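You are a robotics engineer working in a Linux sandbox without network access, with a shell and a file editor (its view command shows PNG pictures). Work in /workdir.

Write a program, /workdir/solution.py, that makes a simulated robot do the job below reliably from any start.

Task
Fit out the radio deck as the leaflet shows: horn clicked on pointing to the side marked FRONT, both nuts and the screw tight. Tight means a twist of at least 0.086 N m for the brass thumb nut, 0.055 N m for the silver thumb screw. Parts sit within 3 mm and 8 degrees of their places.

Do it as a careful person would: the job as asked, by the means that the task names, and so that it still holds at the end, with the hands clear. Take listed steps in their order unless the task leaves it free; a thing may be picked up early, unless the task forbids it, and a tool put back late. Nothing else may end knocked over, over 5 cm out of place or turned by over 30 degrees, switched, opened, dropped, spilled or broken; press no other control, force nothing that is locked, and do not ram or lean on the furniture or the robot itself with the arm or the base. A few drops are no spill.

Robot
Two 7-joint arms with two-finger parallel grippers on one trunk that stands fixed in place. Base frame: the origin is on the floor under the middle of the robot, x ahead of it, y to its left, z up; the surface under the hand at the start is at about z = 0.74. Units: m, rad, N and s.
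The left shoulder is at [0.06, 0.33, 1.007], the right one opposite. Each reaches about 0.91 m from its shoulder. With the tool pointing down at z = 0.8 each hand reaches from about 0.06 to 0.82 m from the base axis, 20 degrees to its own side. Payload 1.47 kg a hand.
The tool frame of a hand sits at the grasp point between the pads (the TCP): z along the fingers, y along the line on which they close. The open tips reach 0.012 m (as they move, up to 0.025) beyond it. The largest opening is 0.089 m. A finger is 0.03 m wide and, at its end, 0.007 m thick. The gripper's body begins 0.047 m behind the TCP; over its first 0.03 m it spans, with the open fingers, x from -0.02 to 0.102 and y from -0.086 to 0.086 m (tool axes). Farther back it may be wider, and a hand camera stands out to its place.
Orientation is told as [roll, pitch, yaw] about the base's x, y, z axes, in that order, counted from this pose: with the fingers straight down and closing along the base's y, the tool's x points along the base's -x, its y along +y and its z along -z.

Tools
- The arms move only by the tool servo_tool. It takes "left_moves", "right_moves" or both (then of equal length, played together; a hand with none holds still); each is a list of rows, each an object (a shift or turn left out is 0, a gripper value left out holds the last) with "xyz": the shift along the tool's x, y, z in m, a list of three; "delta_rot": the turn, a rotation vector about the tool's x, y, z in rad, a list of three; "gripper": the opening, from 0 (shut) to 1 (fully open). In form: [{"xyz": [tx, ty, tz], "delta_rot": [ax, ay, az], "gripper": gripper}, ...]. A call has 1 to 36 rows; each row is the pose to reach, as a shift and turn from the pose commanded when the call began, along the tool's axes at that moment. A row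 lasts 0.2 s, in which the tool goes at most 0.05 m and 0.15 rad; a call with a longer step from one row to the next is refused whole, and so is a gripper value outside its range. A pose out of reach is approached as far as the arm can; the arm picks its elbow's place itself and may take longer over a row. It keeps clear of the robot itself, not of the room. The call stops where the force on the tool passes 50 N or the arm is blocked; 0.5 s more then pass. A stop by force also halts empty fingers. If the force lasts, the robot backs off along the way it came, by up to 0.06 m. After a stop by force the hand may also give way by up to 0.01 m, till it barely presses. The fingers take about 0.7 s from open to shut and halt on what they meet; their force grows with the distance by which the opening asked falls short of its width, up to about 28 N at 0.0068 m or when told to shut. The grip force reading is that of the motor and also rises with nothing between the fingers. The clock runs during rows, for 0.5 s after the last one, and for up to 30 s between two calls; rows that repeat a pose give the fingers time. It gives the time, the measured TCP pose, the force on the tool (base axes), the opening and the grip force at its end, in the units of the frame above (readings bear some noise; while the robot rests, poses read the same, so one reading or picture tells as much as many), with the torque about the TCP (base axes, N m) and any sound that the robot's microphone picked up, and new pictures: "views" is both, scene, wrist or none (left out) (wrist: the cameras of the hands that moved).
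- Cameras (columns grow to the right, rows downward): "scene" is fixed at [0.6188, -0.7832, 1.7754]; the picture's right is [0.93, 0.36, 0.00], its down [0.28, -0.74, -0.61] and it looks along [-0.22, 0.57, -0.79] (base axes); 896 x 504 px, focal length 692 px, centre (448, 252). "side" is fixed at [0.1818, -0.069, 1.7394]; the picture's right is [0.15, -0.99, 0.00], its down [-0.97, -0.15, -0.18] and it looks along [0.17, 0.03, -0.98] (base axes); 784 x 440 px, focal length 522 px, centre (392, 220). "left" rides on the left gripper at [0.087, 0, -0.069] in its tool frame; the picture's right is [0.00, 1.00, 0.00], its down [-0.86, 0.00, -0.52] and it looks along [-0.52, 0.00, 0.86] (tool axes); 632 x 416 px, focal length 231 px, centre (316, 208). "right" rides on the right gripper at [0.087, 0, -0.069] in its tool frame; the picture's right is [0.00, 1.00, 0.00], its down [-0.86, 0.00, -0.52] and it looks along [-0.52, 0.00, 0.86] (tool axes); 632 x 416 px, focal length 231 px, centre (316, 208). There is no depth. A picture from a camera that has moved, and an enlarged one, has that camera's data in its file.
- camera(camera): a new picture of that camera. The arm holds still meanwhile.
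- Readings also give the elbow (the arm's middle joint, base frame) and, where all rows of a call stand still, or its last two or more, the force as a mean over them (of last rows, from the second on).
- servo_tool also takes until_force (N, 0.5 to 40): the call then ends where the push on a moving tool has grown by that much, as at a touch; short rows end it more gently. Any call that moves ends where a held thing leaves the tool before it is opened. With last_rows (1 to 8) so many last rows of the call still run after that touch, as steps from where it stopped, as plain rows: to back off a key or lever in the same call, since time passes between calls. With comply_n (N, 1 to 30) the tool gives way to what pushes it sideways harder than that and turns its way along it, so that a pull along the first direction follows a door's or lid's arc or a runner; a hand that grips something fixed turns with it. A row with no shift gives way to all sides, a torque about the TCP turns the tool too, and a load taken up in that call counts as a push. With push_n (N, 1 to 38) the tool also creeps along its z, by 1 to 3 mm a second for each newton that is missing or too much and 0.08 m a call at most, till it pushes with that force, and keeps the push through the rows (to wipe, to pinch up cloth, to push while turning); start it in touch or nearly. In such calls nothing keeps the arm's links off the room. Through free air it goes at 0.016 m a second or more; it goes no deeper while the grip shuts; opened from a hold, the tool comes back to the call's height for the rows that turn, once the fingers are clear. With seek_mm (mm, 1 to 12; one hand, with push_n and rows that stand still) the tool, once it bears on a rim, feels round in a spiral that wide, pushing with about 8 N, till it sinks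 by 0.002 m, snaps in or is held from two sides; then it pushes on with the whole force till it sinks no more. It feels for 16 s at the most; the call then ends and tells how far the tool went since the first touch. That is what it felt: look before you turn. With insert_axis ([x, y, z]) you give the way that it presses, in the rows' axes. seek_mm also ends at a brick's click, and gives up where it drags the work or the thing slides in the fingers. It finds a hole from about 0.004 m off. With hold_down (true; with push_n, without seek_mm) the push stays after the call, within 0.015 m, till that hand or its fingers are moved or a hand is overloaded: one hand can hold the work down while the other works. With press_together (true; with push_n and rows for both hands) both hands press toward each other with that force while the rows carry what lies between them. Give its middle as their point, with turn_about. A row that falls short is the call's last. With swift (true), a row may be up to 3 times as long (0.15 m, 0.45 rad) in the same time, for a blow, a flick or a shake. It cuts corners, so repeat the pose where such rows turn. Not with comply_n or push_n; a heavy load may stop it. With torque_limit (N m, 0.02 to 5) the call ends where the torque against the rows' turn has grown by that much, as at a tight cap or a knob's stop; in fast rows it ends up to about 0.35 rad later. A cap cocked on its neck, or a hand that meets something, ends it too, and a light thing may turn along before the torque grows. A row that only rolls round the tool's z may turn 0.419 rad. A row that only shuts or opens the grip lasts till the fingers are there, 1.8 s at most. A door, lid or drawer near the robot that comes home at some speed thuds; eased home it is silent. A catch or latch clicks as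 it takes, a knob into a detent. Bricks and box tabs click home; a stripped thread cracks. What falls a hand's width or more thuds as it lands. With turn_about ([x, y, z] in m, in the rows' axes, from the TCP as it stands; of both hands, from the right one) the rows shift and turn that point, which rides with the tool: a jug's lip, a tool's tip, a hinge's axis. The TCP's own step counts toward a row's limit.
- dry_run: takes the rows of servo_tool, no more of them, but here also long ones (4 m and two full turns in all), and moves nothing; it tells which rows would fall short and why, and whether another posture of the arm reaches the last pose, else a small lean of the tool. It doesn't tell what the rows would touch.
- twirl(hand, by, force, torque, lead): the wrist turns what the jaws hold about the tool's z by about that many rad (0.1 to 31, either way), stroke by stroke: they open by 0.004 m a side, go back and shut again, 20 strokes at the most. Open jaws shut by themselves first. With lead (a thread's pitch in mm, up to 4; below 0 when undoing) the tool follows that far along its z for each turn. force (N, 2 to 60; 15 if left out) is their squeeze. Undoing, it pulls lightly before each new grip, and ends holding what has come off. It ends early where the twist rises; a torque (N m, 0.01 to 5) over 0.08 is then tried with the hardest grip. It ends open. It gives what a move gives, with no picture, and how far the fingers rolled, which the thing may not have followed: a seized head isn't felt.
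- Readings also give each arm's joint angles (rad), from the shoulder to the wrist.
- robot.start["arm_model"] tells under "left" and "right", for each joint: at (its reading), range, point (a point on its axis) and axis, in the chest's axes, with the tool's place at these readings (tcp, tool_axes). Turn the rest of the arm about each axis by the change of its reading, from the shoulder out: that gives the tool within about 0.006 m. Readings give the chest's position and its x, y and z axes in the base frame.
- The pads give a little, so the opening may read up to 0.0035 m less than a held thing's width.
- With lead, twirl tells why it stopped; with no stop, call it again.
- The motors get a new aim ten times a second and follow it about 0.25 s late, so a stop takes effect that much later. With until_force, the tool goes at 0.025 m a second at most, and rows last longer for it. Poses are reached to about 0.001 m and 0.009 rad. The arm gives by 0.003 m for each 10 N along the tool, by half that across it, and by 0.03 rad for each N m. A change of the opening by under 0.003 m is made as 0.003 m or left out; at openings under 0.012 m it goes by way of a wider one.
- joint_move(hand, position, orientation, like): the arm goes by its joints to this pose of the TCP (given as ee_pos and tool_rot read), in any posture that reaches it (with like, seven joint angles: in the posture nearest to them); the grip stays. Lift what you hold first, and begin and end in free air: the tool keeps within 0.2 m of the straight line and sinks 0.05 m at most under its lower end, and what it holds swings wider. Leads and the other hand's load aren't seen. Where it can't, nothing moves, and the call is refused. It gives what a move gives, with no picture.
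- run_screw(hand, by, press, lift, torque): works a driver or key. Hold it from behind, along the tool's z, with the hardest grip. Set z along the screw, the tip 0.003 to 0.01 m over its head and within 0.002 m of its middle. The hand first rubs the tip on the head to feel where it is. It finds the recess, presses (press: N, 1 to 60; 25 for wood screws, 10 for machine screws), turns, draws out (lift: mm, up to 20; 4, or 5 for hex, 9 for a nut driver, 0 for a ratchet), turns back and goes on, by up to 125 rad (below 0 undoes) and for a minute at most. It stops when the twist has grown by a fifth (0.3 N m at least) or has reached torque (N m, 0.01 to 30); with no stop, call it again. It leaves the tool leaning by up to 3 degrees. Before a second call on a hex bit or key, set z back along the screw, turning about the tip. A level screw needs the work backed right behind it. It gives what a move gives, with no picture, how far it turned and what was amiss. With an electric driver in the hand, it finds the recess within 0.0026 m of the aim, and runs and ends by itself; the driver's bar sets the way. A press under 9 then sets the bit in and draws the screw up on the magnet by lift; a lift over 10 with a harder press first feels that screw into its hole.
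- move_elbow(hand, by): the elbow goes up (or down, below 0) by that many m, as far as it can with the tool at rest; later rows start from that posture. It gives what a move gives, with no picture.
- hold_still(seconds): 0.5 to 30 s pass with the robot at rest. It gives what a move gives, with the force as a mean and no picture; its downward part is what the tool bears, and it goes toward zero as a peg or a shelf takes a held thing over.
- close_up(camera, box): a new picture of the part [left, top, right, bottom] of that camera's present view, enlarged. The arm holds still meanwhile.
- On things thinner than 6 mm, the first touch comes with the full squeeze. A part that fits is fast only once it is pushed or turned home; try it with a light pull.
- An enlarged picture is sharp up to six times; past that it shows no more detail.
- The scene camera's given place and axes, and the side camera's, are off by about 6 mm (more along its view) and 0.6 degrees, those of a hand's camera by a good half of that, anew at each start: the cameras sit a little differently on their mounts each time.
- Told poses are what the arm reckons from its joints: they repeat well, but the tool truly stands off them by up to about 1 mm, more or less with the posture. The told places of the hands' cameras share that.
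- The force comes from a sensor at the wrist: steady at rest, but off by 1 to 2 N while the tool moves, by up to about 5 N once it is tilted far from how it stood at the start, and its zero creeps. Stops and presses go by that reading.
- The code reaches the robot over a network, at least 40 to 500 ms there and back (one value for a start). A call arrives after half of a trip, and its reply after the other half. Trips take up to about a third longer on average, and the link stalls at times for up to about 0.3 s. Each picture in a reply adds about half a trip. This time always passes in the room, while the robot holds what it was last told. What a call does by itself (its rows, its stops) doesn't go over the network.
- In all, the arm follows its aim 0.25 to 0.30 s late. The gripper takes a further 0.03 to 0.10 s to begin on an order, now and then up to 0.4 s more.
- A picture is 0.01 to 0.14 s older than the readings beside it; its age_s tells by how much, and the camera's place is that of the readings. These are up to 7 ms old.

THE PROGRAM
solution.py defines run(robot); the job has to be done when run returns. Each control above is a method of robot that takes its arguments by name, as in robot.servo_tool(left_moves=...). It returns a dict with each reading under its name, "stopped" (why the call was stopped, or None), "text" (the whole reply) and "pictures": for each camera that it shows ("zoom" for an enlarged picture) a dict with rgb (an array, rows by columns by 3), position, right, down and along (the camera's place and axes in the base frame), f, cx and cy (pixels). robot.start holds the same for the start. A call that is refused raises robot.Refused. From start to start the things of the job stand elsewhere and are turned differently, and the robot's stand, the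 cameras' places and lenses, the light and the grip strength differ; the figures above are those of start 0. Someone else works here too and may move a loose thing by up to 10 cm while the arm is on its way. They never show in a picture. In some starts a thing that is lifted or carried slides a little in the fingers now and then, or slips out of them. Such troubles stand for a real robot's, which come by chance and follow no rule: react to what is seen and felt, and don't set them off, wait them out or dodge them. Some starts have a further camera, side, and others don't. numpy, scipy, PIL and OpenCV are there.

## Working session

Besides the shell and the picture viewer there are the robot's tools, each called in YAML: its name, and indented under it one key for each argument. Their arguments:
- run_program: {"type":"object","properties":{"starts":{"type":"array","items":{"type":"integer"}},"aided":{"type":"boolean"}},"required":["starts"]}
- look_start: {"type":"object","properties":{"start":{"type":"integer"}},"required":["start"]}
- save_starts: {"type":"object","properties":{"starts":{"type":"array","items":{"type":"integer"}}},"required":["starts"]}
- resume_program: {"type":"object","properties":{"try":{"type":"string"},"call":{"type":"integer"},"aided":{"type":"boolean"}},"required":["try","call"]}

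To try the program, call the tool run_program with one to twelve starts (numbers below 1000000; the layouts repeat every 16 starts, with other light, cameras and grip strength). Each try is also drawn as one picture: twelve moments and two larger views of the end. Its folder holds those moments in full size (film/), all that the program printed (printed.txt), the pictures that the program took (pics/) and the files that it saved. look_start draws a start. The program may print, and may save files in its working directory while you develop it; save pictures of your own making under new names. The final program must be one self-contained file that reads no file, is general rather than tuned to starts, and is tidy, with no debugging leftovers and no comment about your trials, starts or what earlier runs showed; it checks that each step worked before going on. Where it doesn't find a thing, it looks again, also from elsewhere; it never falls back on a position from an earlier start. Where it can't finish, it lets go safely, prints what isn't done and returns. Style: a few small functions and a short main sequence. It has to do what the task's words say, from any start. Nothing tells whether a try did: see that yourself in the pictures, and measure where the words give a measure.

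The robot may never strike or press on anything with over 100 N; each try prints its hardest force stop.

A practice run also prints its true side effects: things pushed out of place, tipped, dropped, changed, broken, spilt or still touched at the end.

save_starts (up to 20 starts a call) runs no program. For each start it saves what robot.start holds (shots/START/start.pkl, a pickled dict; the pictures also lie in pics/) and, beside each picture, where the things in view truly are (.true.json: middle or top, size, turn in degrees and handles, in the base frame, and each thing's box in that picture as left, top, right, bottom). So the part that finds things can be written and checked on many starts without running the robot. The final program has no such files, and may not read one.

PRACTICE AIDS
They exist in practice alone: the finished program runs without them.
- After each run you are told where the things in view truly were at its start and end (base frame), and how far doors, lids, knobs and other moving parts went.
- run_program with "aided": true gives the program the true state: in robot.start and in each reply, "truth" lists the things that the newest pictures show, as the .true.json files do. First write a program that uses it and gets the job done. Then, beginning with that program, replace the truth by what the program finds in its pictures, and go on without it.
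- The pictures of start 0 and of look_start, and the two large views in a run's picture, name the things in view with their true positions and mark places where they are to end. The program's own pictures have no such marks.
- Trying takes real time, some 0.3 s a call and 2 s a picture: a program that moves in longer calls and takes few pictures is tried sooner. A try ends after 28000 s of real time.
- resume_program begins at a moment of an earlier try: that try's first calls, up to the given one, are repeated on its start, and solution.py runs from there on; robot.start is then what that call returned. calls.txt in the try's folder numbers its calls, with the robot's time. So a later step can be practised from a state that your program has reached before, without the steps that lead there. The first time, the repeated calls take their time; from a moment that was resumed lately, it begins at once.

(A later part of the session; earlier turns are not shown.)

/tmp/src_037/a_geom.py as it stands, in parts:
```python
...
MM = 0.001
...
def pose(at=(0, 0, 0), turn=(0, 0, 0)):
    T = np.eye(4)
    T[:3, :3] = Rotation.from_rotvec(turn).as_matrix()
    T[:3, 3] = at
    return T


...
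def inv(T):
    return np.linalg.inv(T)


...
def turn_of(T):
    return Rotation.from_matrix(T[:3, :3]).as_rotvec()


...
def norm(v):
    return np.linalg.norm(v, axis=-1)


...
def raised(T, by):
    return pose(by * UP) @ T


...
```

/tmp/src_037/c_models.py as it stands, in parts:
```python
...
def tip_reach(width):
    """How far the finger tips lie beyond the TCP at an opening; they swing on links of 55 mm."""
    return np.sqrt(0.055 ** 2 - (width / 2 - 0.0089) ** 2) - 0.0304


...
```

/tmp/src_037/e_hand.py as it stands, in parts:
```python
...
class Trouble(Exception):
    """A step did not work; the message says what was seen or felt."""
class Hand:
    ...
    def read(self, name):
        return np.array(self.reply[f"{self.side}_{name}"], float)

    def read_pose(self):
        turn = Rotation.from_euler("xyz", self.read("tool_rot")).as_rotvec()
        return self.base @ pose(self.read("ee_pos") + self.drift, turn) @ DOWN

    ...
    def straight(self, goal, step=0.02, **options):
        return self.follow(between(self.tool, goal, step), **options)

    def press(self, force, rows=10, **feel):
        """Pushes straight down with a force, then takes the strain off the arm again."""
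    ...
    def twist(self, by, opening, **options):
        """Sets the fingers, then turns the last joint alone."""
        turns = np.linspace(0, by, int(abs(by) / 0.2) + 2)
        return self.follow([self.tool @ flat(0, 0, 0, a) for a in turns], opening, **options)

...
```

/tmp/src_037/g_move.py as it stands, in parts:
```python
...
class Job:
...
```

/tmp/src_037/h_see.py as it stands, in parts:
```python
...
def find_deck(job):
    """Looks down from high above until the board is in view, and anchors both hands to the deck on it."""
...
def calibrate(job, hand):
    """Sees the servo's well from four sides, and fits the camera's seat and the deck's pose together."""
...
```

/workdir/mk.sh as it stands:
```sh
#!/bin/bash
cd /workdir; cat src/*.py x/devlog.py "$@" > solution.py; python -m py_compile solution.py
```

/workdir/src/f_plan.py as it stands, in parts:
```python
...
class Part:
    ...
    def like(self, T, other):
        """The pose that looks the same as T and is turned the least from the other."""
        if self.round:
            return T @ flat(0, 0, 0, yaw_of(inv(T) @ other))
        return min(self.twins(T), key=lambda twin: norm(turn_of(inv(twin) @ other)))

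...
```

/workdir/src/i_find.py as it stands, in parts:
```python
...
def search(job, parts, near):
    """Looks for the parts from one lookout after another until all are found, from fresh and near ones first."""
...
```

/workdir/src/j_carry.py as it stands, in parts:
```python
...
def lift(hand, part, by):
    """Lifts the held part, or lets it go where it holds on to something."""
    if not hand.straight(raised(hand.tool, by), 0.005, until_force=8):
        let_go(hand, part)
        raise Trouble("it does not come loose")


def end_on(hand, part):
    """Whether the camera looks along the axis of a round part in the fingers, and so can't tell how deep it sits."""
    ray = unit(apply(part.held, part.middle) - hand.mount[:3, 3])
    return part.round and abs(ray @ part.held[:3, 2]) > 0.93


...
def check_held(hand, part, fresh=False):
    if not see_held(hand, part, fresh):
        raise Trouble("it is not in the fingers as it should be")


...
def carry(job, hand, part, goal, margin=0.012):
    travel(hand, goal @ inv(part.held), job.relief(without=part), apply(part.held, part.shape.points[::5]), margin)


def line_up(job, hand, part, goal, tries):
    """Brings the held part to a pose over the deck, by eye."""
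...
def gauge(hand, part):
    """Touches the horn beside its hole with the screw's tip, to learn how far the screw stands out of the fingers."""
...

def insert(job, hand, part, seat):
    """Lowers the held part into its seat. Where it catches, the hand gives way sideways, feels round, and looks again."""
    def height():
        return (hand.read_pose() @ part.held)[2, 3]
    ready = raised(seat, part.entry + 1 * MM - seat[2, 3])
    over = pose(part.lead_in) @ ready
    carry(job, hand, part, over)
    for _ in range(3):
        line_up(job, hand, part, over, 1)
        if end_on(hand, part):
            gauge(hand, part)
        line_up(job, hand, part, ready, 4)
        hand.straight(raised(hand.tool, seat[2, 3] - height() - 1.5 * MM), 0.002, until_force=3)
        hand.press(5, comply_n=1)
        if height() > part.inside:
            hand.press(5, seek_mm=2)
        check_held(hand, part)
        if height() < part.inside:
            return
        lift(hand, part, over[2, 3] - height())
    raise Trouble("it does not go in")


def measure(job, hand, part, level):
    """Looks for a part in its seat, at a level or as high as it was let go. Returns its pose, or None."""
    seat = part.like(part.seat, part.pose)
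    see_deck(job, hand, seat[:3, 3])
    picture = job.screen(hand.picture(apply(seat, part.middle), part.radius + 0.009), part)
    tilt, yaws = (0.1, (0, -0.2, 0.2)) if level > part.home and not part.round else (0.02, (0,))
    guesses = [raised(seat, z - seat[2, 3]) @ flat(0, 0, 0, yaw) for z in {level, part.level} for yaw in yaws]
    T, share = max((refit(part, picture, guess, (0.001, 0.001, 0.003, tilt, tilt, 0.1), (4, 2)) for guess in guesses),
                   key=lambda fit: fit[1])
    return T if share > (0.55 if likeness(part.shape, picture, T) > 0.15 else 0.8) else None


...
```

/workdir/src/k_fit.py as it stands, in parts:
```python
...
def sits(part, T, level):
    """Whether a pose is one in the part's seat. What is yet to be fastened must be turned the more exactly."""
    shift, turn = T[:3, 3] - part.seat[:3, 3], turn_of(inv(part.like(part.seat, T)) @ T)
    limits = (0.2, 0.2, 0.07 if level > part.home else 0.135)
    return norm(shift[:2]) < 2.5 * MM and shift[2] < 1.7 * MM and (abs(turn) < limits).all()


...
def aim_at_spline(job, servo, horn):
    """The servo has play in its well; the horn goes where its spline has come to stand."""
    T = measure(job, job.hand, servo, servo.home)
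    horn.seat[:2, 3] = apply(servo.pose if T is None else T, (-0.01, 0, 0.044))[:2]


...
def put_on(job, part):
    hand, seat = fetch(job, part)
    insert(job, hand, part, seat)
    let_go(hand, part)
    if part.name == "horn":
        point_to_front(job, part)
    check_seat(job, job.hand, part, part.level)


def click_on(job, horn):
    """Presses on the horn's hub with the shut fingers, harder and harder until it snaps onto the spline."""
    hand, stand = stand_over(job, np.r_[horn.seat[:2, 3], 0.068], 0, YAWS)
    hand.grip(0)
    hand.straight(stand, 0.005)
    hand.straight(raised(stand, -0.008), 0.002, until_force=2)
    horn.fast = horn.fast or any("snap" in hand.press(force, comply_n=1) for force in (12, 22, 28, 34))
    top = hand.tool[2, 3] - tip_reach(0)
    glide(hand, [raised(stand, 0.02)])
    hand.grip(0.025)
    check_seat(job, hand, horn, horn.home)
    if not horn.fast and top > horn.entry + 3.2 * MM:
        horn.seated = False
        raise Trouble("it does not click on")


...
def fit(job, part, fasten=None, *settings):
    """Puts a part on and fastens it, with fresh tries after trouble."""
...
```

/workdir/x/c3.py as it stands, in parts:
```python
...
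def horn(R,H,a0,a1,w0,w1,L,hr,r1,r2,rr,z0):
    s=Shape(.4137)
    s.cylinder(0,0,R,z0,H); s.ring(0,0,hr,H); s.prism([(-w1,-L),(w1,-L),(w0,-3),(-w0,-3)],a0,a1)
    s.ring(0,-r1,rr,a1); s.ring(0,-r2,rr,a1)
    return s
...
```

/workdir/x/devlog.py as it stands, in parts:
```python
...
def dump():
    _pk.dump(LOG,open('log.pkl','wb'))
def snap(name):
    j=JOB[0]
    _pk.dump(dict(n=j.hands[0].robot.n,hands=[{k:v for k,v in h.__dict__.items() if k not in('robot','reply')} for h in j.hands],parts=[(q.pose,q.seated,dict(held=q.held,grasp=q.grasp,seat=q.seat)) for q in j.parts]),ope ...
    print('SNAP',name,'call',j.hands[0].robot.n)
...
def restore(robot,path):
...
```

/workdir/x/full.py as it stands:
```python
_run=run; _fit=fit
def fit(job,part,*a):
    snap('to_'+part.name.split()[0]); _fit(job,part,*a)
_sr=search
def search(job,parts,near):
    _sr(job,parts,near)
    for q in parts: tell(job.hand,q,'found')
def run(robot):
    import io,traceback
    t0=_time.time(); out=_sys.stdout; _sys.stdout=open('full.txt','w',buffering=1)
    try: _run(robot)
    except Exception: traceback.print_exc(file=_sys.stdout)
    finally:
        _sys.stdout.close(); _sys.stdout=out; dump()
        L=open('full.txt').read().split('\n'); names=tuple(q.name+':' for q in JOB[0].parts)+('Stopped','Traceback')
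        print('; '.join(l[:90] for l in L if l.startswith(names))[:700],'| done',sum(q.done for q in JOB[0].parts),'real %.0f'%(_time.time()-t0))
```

```bash
cd /workdir; python - <<'E'
import re
p='src/j_carry.py'; s=open(p).read()
old=s[s.index("def insert(job"):s.index("def measure(job")]
new='''def insert(job, hand, part, seat):
    """Lowers the held part into its seat. Where it catches, the hand gives way sideways, feels round, and looks again."""
    def place():
        return (hand.read_pose() @ part.held)[:3, 3]
    ready = raised(seat, part.entry + 1 * MM - seat[2, 3])
    over = pose(part.lead_in) @ ready
    carry(job, hand, part, over)
    for _ in range(3):
        line_up(job, hand, part, over, 1)
        if end_on(hand, part):
            gauge(hand, part)
        line_up(job, hand, part, ready, 4)
        hand.straight(raised(hand.tool, seat[2, 3] - place()[2] - 1.5 * MM), 0.002, until_force=3)
        heard = hand.press(5, comply_n=1)
        if place()[2] > part.inside:
            heard += hand.press(5, seek_mm=2)
        part.fast = part.name == "horn" and "snap" in heard
        check_held(hand, part)
        if part.fast or place()[2] < part.inside and norm((place() - seat[:3, 3])[:2]) < 2.4 * MM:
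            return
        lift(hand, part, over[2, 3] - place()[2])
    raise Trouble("it does not go in")


'''
s=s.replace(old,new); open(p,'w').write(s)
p='src/k_fit.py'; s=open(p).read()
s=s.replace('''    return norm(shift[:2]) < 2.5 * MM and shift[2] < 1.7 * MM and (abs(turn) < limits).all()''','''    return norm(shift[:2]) < 2.5 * MM and part.home - 4 * MM < T[2, 3] < part.level + 1.7 * MM and (abs(turn) < limits).all()''')
s=s.replace('''    if part.name == "horn":
        point_to_front''','''    if part.name == "horn" and not part.fast:
        point_to_front''')
open(p,'w').write(s)
E
grep -n "def sits" -A6 src/k_fit.py; grep -h "heard: snap" -A3 runs/03[2-7]*/full.txt | grep -E "push_n" | cut -c1-110 | awk '{print $7,$8,$9,$10,$11,$12,$13,$14,$15}' | head -60
```

```text
8:def sits(part, T, level):
9-    """Whether a pose is one in the part's seat. What is yet to be fastened must be turned the more exactly."""
10-    shift, turn = T[:3, 3] - part.seat[:3, 3], turn_of(inv(part.like(part.seat, T)) @ T)
11-    limits = (0.2, 0.2, 0.07 if level > part.home else 0.135)
12-    return norm(shift[:2]) < 2.5 * MM and part.home - 4 * MM < T[2, 3] < part.level + 1.7 * MM and (abs(turn) < limits).all()
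13-
14-
-0.2 87.9] F [-1. 1.5 22.8] T [ 0.02
-0.2 87.6] F [-1.1 0. 22.1] T [-0.09 0.05
0.5 87.8] F [-0.2 -2.1 21.7] T [0.1 0.16
-0.5 87.7] F [ 0. 0. 21.7] T [
0.1 87.5] F [-0.3 0.5 20.6] T [-0.05 -0.01
-0.1 87.6] F [-1.3 0.4 22.2] T [ 0.
0.1 87.5] F [ 0. -0.3 20.4] T [-0.04
0.1 88.3] F [-2.9 -2.6 23.4] T [ 0.1
0. 87.7] F [-1.2 -0.6 22.2] T [ 0.14
-0. 88.5] F [ 0.1 -0.7 20.9] T [
-0.2 88. ] F [-0.9 -0.3 21.7] T [-0.02
-0.5 87.8] F [-0.2 0.1 21.3] T [ 0.03
-0.4 87.8] F [ 0.1 0.7 20. ] T
-0.7 87.5] F [-0.7 -1.2 22.2] T [ 0.05
-0.1 88.2] F [-2. 1.3 23. ] T [0.05
-0.9 87.5] F [-2.1 0. 21. ] T [-0.17
-0.9 88.2] F [-0.2 -0.3 21.7] T [-0.02 0.05
-0. 88. ] F [-0.8 -1.3 22.6] T [
0.1 87.8] F [-1.2 1. 22.7] T [ 0.01
-0.4 87.8] F [-0.4 0.8 22. ] T [0.03
0.7 87.7] F [-0.9 -0.4 21.7] T [-0.05 0.
0.6 87.6] F [-0.4 0. 21.5] T [ 0.09
-0.7 88.2] F [-2.2 -1.6 23.7] T [-0.06 0.03
```

```bash
cd /workdir; python - <<'E'
p='src/k_fit.py'; s=open(p).read()
s=s.replace('''    top = hand.tool[2, 3] - tip_reach(0)
''','')
s=s.replace('''    if not horn.fast and top > horn.entry + 3.2 * MM:''','''    if not horn.fast:''')
s=s.replace('''    shift, turn = T[:3, 3] - part.seat[:3, 3], turn_of(inv(part.like(part.seat, T)) @ T)
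    limits = (0.2, 0.2, 0.07 if level > part.home else 0.135)
    return norm(shift[:2]) < 2.5 * MM and part.home - 4 * MM < T[2, 3] < part.level + 1.7 * MM and (abs(turn) < limits).all()''','''    aside, turn = norm((T - part.seat)[:2, 3]), turn_of(inv(part.like(part.seat, T)) @ T)
    limits = (0.2, 0.2, 0.07 if level > part.home else 0.135)
    return aside < 2.5 * MM and part.home - 4 * MM < T[2, 3] < part.level + 1.7 * MM and (abs(turn) < limits).all()''')
open(p,'w').write(s)
E
cat > x/r4.py <<'E'
_ptf=point_to_front
def point_to_front(job,horn):
    measure(job,job.hand,horn,horn.level)
    _ptf(job,horn)
_lg=let_go
def let_go(hand,part,*a):
    if part.name=='horn' and norm((part.pose-part.seat)[:2,3])<.004 and part.pose[2,3]<.06 and not part.fast:
        hand.twist(TURN[0],0)
    _lg(hand,part,*a)
TURN=[0]
def run(robot):
    import traceback
    out=_sys.stdout; _sys.stdout=open('full.txt','w',buffering=1); res=[]
    try:
        job=Job(robot); servo,clamp,_,_,horn,screw,pack=job.parts
        TURN[0]=[.2,-.2,.3,-.3][int(abs(robot.start['left_ee_pos'][0])*1e4)%4]
        find_deck(job)
        for hand in job.hands: calibrate(job,hand)
        search(job,job.parts,job.hand.tool[:3,3]); fit(job,servo); aim_at_spline(job,servo,horn); snap('to_horn')
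        fit(job,horn,click_on)
    except Exception: traceback.print_exc(file=_sys.stdout); res.append('EXC')
    finally:
        _sys.stdout.close(); _sys.stdout=out; dump(); L=open('full.txt').read().split('SNAP to_horn')[-1].split('\n')
        print(TURN,res,' / '.join(l if l.startswith('horn:') else l.split('r[')[1].split('|')[0]+l.split('yaw')[-1] for l in L if l.startswith(('measure','horn:')) and 'r[' in l or l.startswith('horn:'))[:600])
E
./mk.sh x/r4.py; python -c "import solution"
```

```text
(no output)
```

run_program:
  starts: [4,9,7,13]
  aided: true

```text
start 4: the program ran to its end; ended at 354 s after 219 calls; force stops 0; side effects: none; picture: runs/041_start4/film.png
truly, at the start (base frame, m): new steering servo middle [0.797, -0.071, 0.772], turned 39.0 degrees; blue servo clamp middle [0.755, 0.266, 0.76], turned -90.0 degrees; yellow hard pack middle [0.686, -0.217, 0.762], turned 0.0 degrees; brass thumb nut middle [0.665, 0.32, 0.754], turned -90.0 degrees; brass thumb nut middle [0.673, 0.21, 0.754], turned 0.0 degrees; red servo horn middle [0.761, 0.185, 0.754], turned -90.0 degrees; silver thumb screw middle [0.672, -0.121, 0.756], turned 114.0 degrees; red jerry can middle [0.625, 0.6, 0.774], turned -90.0 degrees; green jerry can middle [0.625, 0.548, 0.774], turned -90.0 degrees; beige tent roll middle [0.612, 0.47, 0.761], turned -90.0 degrees; white gas bottle middle [0.71, 0.598, 0.772], turned -90.0 degrees; roof rack middle [0.7, 0.771, 0.785], turned -90.0 degrees; red fire extinguisher middle [0.71, 0.535, 0.774], turned -90.0 degrees; beige parts board middle [0.7, 0.77, 0.749], turned -90.0 degrees; yellow tool chest middle [0.705, 0.465, 0.764], turned -90.0 degrees; blue cool box middle [0.785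, 0.58, 0.765], turned -90.0 degrees
truly, at the end (base frame, m): new steering servo middle [0.709, 0.098, 0.788], turned -90.0 degrees; blue servo clamp middle [0.755, 0.266, 0.76], turned -90.0 degrees; yellow hard pack middle [0.686, -0.217, 0.762], turned 0.0 degrees; brass thumb nut middle [0.665, 0.32, 0.754], turned -90.0 degrees; brass thumb nut middle [0.673, 0.21, 0.754], turned 0.0 degrees; red servo horn middle [0.698, 0.109, 0.81], turned -91.0 degrees; silver thumb screw middle [0.671, -0.121, 0.756], turned -155.0 degrees; radio deck middle [0.71, 0.05, 0.778], turned -90.0 degrees; green parts board middle [0.71, 0.05, 0.749], turned -90.0 degrees; radio deck leaflet middle [0.951, 0.083, 0.873], turned -90.0 degrees; yellow tool chest middle [0.705, 0.465, 0.764], turned -90.0 degrees; beige tent roll middle [0.612, 0.47, 0.761], turned -90.0 degrees; white cool box lid middle [0.785, 0.48, 0.757], turned -90.0 degrees; red fire extinguisher middle [0.71, 0.535, 0.774], turned -90.0 degrees
[0.2] []   5.4   0.5 -10.9]  -11 tilt 6 #61 /  5.6  0.2 -2.4]  -2 tilt 6 #64 / -0.1 -0.2 -1.1]  -1 tilt 0 #67

start 9: the program ran to its end; ended at 283 s after 183 calls; force stops 0; side effects: none; picture: runs/041_start9/film.png
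truly, at the start (base frame, m): new steering servo middle [0.604, 0.06, 0.772], turned 170.0 degrees; blue servo clamp middle [0.755, 0.266, 0.76], turned -90.0 degrees; yellow hard pack middle [0.74, -0.201, 0.762], turned 136.0 degrees; brass thumb nut middle [0.665, 0.32, 0.754], turned -90.0 degrees; brass thumb nut middle [0.646, 0.244, 0.754], turned 170.0 degrees; red servo horn middle [0.761, 0.185, 0.754], turned -90.0 degrees; silver thumb screw middle [0.66, -0.09, 0.761], turned -90.0 degrees; red jerry can middle [0.625, 0.6, 0.774], turned -90.0 degrees; green jerry can middle [0.625, 0.548, 0.774], turned -90.0 degrees; beige tent roll middle [0.612, 0.47, 0.761], turned -90.0 degrees; radio deck middle [0.71, 0.05, 0.778], turned -90.0 degrees
truly, at the end (base frame, m): new steering servo middle [0.709, 0.099, 0.788], turned -90.0 degrees; blue servo clamp middle [0.755, 0.266, 0.76], turned -90.0 degrees; yellow hard pack middle [0.74, -0.201, 0.762], turned 136.0 degrees; brass thumb nut middle [0.665, 0.32, 0.754], turned -90.0 degrees; brass thumb nut middle [0.646, 0.244, 0.754], turned 170.0 degrees; red servo horn middle [0.698, 0.11, 0.81], turned -94.0 degrees; silver thumb screw middle [0.66, -0.09, 0.761], turned -90.0 degrees; radio deck middle [0.71, 0.05, 0.778], turned -90.0 degrees; green parts board middle [0.71, 0.05, 0.749], turned -90.0 degrees; radio deck leaflet middle [0.944, 0.044, 0.873], turned -91.0 degrees; yellow tool chest middle [0.705, 0.465, 0.764], turned -90.0 degrees; beige tent roll middle [0.612, 0.47, 0.761], turned -90.0 degrees; white cool box lid middle [0.785, 0.48, 0.757], turned -90.0 degrees; red fire extinguisher middle [0.71, 0.535, 0.774], turned -90.0 degrees
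[0.2] []   5.1  -0.3 -13. ]  -13 tilt 6 #51 /  5.3  0.3 -3.8]  -4 tilt 6 #54 / -0.2 -0.1 -4.1]  -4 tilt 0 #57

start 7: the program ran to its end; ended at 326 s after 198 calls; force stops 0; side effects: none; picture: runs/041_start7/film.png
truly, at the start (base frame, m): new steering servo middle [0.251, -0.126, 0.762], turned 131.0 degrees; blue servo clamp middle [0.455, 0.116, 0.76], turned -90.0 degrees; yellow hard pack middle [0.393, -0.395, 0.762], turned 150.0 degrees; brass thumb nut middle [0.365, 0.17, 0.754], turned -90.0 degrees; brass thumb nut middle [0.365, 0.115, 0.754], turned -90.0 degrees; red servo horn middle [0.461, 0.035, 0.754], turned -90.0 degrees; silver thumb screw middle [0.345, -0.245, 0.756], turned -169.0 degrees; radio deck leaflet middle [0.639, -0.102, 0.873], turned -90.0 degrees; radio deck middle [0.41, -0.1, 0.778], turned -90.0 degrees; green parts board middle [0.41, -0.1, 0.749], turned -90.0 degrees
truly, at the end (base frame, m): new steering servo middle [0.41, -0.051, 0.788], turned -90.0 degrees; blue servo clamp middle [0.455, 0.116, 0.76], turned -90.0 degrees; yellow hard pack middle [0.393, -0.395, 0.762], turned 150.0 degrees; brass thumb nut middle [0.365, 0.17, 0.754], turned -90.0 degrees; brass thumb nut middle [0.365, 0.115, 0.754], turned -90.0 degrees; red servo horn middle [0.399, -0.041, 0.81], turned -93.0 degrees; silver thumb screw middle [0.345, -0.246, 0.756], turned -80.0 degrees; radio deck middle [0.41, -0.1, 0.778], turned -90.0 degrees; green parts board middle [0.41, -0.1, 0.749], turned -90.0 degrees; radio deck leaflet middle [0.639, -0.102, 0.873], turned -90.0 degrees; yellow tool chest middle [0.405, 0.315, 0.764], turned -90.0 degrees; beige tent roll middle [0.312, 0.32, 0.761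], turned -90.0 degrees; white cool box lid middle [0.485, 0.33, 0.757], turned -90.0 degrees; red fire extinguisher middle [0.41, 0.385, 0.774], turned -90.0 degrees
[0.2] []   5.4  -0.1 -10.9]  -11 tilt 6 #63 /  5.6  0.5 -3. ]  -3 tilt 6 #66 /  0.1 -0.2 -3.3]  -3 tilt 0 #69

start 13: the program ran to its end; ended at 384 s after 243 calls; force stops 0; side effects: none; picture: runs/041_start13/film.png
truly, at the start (base frame, m): new steering servo middle [0.302, 0.078, 0.762], turned 98.0 degrees; blue servo clamp middle [0.505, 0.116, 0.76], turned -90.0 degrees; yellow hard pack middle [0.432, -0.347, 0.762], turned -88.0 degrees; brass thumb nut middle [0.402, 0.17, 0.754], turned 1.0 degrees; brass thumb nut middle [0.407, 0.056, 0.754], turned -166.0 degrees; red servo horn middle [0.511, 0.035, 0.754], turned -90.0 degrees; silver thumb screw middle [0.389, -0.176, 0.756], turned 140.0 degrees; radio deck middle [0.46, -0.1, 0.778], turned -90.0 degrees; green parts board middle [0.46, -0.1, 0.749], turned -90.0 degrees; yellow tool chest middle [0.455, 0.315, 0.764], turned -90.0 degrees; beige tent roll middle [0.362, 0.32, 0.761], turned -90.0 degrees; radio deck leaflet middle [0.686, -0.121, 0.873], turned -89.0 degrees; white cool box lid middle [0.535, 0.33, 0.757], turned -90.0 degrees; red fire extinguisher middle [0.46, 0.385, 0.774], turned -90.0 degrees; green jerry can middle [0.375, 0.398, 0.774], turned -90.0 degrees; blue cool box middle [0.535, 0.43, 0.765], turned -90.0 degrees
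truly, at the end (base frame, m): new steering servo middle [0.459, -0.052, 0.788], turned -90.0 degrees; blue servo clamp middle [0.505, 0.116, 0.76], turned -90.0 degrees; yellow hard pack middle [0.432, -0.347, 0.762], turned -88.0 degrees; brass thumb nut middle [0.402, 0.17, 0.754], turned 1.0 degrees; brass thumb nut middle [0.407, 0.056, 0.754], turned -166.0 degrees; red servo horn middle [0.448, -0.042, 0.81], turned -91.0 degrees; silver thumb screw middle [0.39, -0.175, 0.756], turned 50.0 degrees; radio deck middle [0.46, -0.1, 0.778], turned -90.0 degrees; green parts board middle [0.46, -0.1, 0.749], turned -90.0 degrees; radio deck leaflet middle [0.686, -0.121, 0.873], turned -89.0 degrees; red jerry can middle [0.375, 0.45, 0.774], turned -90.0 degrees; green jerry can middle [0.375, 0.398, 0.774], turned -90.0 degrees; white gas bottle middle [0.46, 0.448, 0.772], turned -90.0 degrees; red fire extinguisher middle [0.46, 0.385, 0.774], turned -90.0 degrees; roof rack middle [0.45, 0.621, 0.785], turned -90.0 degrees; beige tent roll middle [0.362, 0.32, 0.761], turned -90.0 degrees
[0.2] [] horn: it does not go in /   5.4  -0.8 -10.9]  -11 tilt 6 #74 /  5.8  0.1 -2.4]  -2 tilt 6 #77 / -0.   0.1 -1.6]  -1 tilt 0 #80
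```

```bash
cd /workdir; sed -n '/SNAP to_horn/,$p' runs/041_start13/full.txt | cut -c1-220 | head -40; grep "measure.*servo" runs/041_start13/full.txt
```

```text
SNAP to_horn call 117
take right lean0 spot[0.  3.2] [121] horn est [-135.12   62.17   -0.26] r[-0.   0.  -0.3] | true-est [-1.  -0.3 -0.7] yaw -0 tilt 0 #38
    until_force [123] t 201.6 tool [-135.5   62.    26.6] F [-0.3  0.2  0.1] T [-0.04 -0.07  0.  ] w 0.024 
    until_force [125] t 204.9 part [-135.6   62.2   25. ] F [-0.5  0.1 -0.3] T [-0.01 -0.1  -0.01] w 0.0141 
    until_force [138] t 214.0 part [-57.8   0.2  60. ] F [-0.2  0.1  0.3] T [-0.01 -0.06  0.01] w 0.0141 stopped in row 3 (right hand): touch
    push_n,comply_n [139] t 216.6 part [-57.9   0.3  60. ] F [-0.7 -0.1  5. ] T [-0.04 -0.04  0.  ] w 0.0141 
    push_n,seek_mm [141] t 234.8 part [-59.6  -1.1  58.3] F [ 0.1 -1.2  4.3] T [-0.07 -0.1  -0.01] w 0.0141 the right tool went since the first touch: [-0.0008, 0.0022, -0.0018]
    until_force [144] t 237.2 part [-60.2  -2.4  69.9] F [-0.2  0.1 -0.2] T [-0.02 -0.04  0.  ] w 0.0141 
    until_force [156] t 243.1 part [-57.4  -0.3  59.9] F [-0.3  0.   0.2] T [-0.02 -0.07  0.  ] w 0.0141 stopped in row 3 (right hand): touch
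    push_n,comply_n [157] t 245.7 part [-57.5  -0.1  59.8] F [-0.8 -0.2  4.9] T [-0.04 -0.06  0.01] w 0.0141 
    push_n,seek_mm [159] t 263.7 part [-59.2  -1.   58.2] F [ 1.3 -0.4  4.4] T [-0.08 -0.09  0.01] w 0.0141 the right tool went since the first touch: [-0.0009, 0.0024, -0.002]
    until_force [162] t 266.1 part [-59.4  -2.1  68.9] F [-0.2 -0.1 -0.4] T [ 0.01 -0.03  0.01] w 0.0141 
    until_force [171] t 270.7 part [-57.2   0.5  60. ] F [-0.6  0.2  0.2] T [-0.06 -0.07  0.01] w 0.0141 stopped in row 3 (right hand): touch
    push_n,comply_n [172] t 273.3 part [-57.3   0.7  60. ] F [-1.1 -0.1  5. ] T [-0.07 -0.06  0.01] w 0.0141 
    push_n,seek_mm [174] t 291.6 part [-58.9  -1.2  58.1] F [ 0.3 -1.8  4.9] T [-0.08 -0.04  0.  ] w 0.0141 the right tool went since the first touch: [-0.0013, 0.0024, -0.002]
    until_force [177] t 294.0 part [-59.7  -2.4  68.8] F [-0.4  0.  -0.2] T [-0.02 -0.07  0.  ] w 0.0141 
horn: it does not go in
    until_force [179] t 297.4 part [-59.9  -2.2 105.7] F [-0.2  0.  -0.3] T [-0.02 -0.04  0.01] w 0.0141 
    until_force [184] t 310.8 part [217.3  55.4   0.3] F [-0.4  0.   0.2] T [-0.01 -0.06  0.  ] w 0.0141 stopped in row 20 (right hand): touch
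take right lean0 spot[0.  3.2] [192] horn est [217.85  54.55  -0.26] r[ 0.   0.  -1.3] | true-est [-0.4  0.7 -0.5] yaw -1 tilt 5 #64
    until_force [194] t 327.6 tool [217.5  54.9  27.5] F [-0.1  0.2  0. ] T [-0.04 -0.04  0.02] w 0.024 
    until_force [196] t 331.0 part [217.2  54.2  25. ] F [-0.2 -0.1 -0.2] T [ 0.02 -0.04  0.  ] w 0.0141 
    until_force [209] t 341.7 part [-58.   -0.1  58.3] F [-0.4 -0.3  0.5] T [-0.01 -0.05  0.01] w 0.0141 stopped in row 3 (right hand): touch
    push_n,comply_n [210] t 344.3 part [-58.2   0.1  58.1] F [-0.8 -0.3  4.8] T [-0.03 -0.02 -0.01] w 0.0141 
measure [217] horn est [-57.38   0.22  58.53] r[  5.4  -0.8 -10.9] | true-est [-1.2 -0.1 -0.7] yaw -11 tilt 6 #74
    until_force [222] t 357.6 tool [-57.9 -28.2  82.1] F [-0.3  0.1 -0.2] T [-0.02 -0.06  0.  ] w 0.0448 
measure [228] horn est [-57.36   0.08  58.81] r[ 5.8  0.1 -2.4] | true-est [-0.8 -1.  -1.3] yaw -2 tilt 6 #77
    until_force [235] t 374.2 tool [-57.2  -0.3  89.1] F [-0.2 -0.1  0.2] T [ 0.   -0.04  0.01] w 0.0 stopped in row 4 (right hand): touch
    push_n,comply_n [236] t 376.8 tool [-58.2   0.8  89. ] F [-0.2 -0.4 11.5] T [ 0.   -0.06  0.01] w 0.0 
   [238] ['heard: snap']
    push_n,comply_n [238] t 380.4 tool [-57.2  -0.1  87.8] F [ 0.2  0.6 19.8] T [-0.03 -0.01  0.  ] w 0.0 heard: snap
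measure [243] horn est [-57.51  -0.49  56.6 ] r[-0.   0.1 -1.6] | true-est [-0.8 -0.7 -1. ] yaw -1 tilt 0 #80
measure [115] servo est [-47.22  -0.08  15.74] r[ 0.1 -0.5 -0.2] | true-est [-1.8  0.1 -0.9] yaw -0 tilt 0 #35
measure [117] servo est [-47.05  -0.15  15.86] r[-0.1 -0.6 -0.1] | true-est [-1.9  0.1 -1.1] yaw -0 tilt 0 #37
```

```bash
cd /workdir; python - <<'E'
p='src/j_carry.py'; s=open(p).read()
s=s.replace('''def insert(job, hand, part, seat):''','''def feel_round(hand):
    """Seeks the way in along a spiral, and goes back toward its middle if it ran to its end. Returns the report."""
    start = hand.tool
    report = hand.press(5, seek_mm=2)
    if "it sank" not in report:
        hand.straight(raised(start, hand.tool[2, 3] - start[2, 3]), 0.001, until_force=3)
    return report


def insert(job, hand, part, seat):''')
s=s.replace('''        heard = hand.press(5, comply_n=1)
        if place()[2] > part.inside:
            heard += hand.press(5, seek_mm=2)
        part.fast = part.name == "horn" and "snap" in heard
''','''        report = hand.press(5, comply_n=1)
        if place()[2] > part.inside:
            report += feel_round(hand)
        part.fast = part.name == "horn" and "snap" in report
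''')
open(p,'w').write(s)
E
cat > x/r5.py <<'E'
def run(robot):
    import traceback
    job=restore(robot,'041_start13/snap_to_horn.pkl'); servo,clamp,_,_,horn,screw,pack=job.parts
    try: fit(job,horn,click_on)
    except Exception: traceback.print_exc(file=_sys.stdout)
    dump()
E
./mk.sh x/r5.py; python -c "import solution"
```

```text
(no output)
```

resume_program:
  try: "041_start13"
  call: 117
  aided: true

```text
start 13: the program ran to its end; ended at 253 s after 52 calls; force stops 0; side effects: none; picture: runs/042_start13/film.png
truly, at the start (base frame, m): new steering servo middle [0.302, 0.078, 0.762], turned 98.0 degrees; blue servo clamp middle [0.505, 0.116, 0.76], turned -90.0 degrees; yellow hard pack middle [0.432, -0.347, 0.762], turned -88.0 degrees; brass thumb nut middle [0.402, 0.17, 0.754], turned 1.0 degrees; brass thumb nut middle [0.407, 0.056, 0.754], turned -166.0 degrees; red servo horn middle [0.511, 0.035, 0.754], turned -90.0 degrees; silver thumb screw middle [0.389, -0.176, 0.756], turned 140.0 degrees; radio deck middle [0.46, -0.1, 0.778], turned -90.0 degrees; green parts board middle [0.46, -0.1, 0.749], turned -90.0 degrees; yellow tool chest middle [0.455, 0.315, 0.764], turned -90.0 degrees; beige tent roll middle [0.362, 0.32, 0.761], turned -90.0 degrees; radio deck leaflet middle [0.686, -0.121, 0.873], turned -89.0 degrees; white cool box lid middle [0.535, 0.33, 0.757], turned -90.0 degrees; red fire extinguisher middle [0.46, 0.385, 0.774], turned -90.0 degrees; green jerry can middle [0.375, 0.398, 0.774], turned -90.0 degrees; blue cool box middle [0.535, 0.43, 0.765], turned -90.0 degrees
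truly, at the end (base frame, m): new steering servo middle [0.459, -0.052, 0.788], turned -90.0 degrees; blue servo clamp middle [0.505, 0.116, 0.76], turned -90.0 degrees; yellow hard pack middle [0.432, -0.347, 0.762], turned -88.0 degrees; brass thumb nut middle [0.402, 0.17, 0.754], turned 1.0 degrees; brass thumb nut middle [0.407, 0.056, 0.754], turned -166.0 degrees; red servo horn middle [0.448, -0.042, 0.81], turned -91.0 degrees; silver thumb screw middle [0.39, -0.175, 0.756], turned 50.0 degrees; radio deck middle [0.46, -0.1, 0.778], turned -90.0 degrees; green parts board middle [0.46, -0.1, 0.749], turned -90.0 degrees; radio deck leaflet middle [0.686, -0.121, 0.873], turned -89.0 degrees; red jerry can middle [0.375, 0.45, 0.774], turned -90.0 degrees; green jerry can middle [0.375, 0.398, 0.774], turned -90.0 degrees; white gas bottle middle [0.46, 0.448, 0.772], turned -90.0 degrees; red fire extinguisher middle [0.46, 0.385, 0.774], turned -90.0 degrees; roof rack middle [0.45, 0.621, 0.785], turned -90.0 degrees; beige tent roll middle [0.362, 0.32, 0.761], turned -90.0 degrees
take right lean0 spot[0.  3.2] [121] horn est [-135.28   62.39    0.04] r[-0.   0.  -0.3] | true-est [-0.8 -0.5 -1. ] yaw -0 tilt 0 #0
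    until_force [123] t 201.3 tool [-135.8   62.1   27.8] F [-0.4  0.   0. ] T [-0.02 -0.07  0.01] w 0.024 
    until_force [125] t 204.6 part [-135.5   62.6   24.8] F [-0.3  0.  -0.1] T [ 0.   -0.06  0.01] w 0.0141 
    until_force [138] t 213.7 part [-57.8   0.5  58.6] F [-0.5 -0.3  0.8] T [ 0.01 -0.06  0.01] w 0.0141 stopped in row 3 (right hand): touch
    push_n,comply_n [139] t 216.3 part [-57.9   0.8  58.3] F [-0.9 -0.5  4.9] T [ 0.03 -0.06  0.01] w 0.0141 
    until_force [148] t 226.0 tool [-58.  -29.1  82.5] F [-0.3 -0.1  0.2] T [ 0.02 -0.05  0.01] w 0.0448 
measure [154] horn est [-57.54   0.54  58.75] r[ 5.6 -0.  -0.7] | true-est [-1.1 -0.8 -1.2] yaw -1 tilt 6 #11
    until_force [161] t 242.7 tool [-58.2   0.   89.1] F [-0.1 -0.2  0.4] T [-0.02 -0.06  0.01] w 0.0 stopped in row 4 (right hand): touch
    push_n,comply_n [162] t 245.3 tool [-58.6   0.6  88.9] F [-0.1 -0.1 11.8] T [-0.05 -0.06  0.01] w 0.0 
   [164] ['heard: snap']
    push_n,comply_n [164] t 248.9 tool [-58.   -0.3  87.7] F [ 0.5  1.4 20.2] T [-0.03 -0.02 -0.02] w 0.0 heard: snap
measure [169] horn est [-57.54  -0.48  56.77] r[-0.  0. -1.] | true-est [-1.  -0.8 -1.2] yaw -1 tilt 0 #14
```

```bash
cd /workdir; ./mk.sh x/full.py; python -c "import solution"; cp -r src /tmp/src_043
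```

```text
(no output)
```

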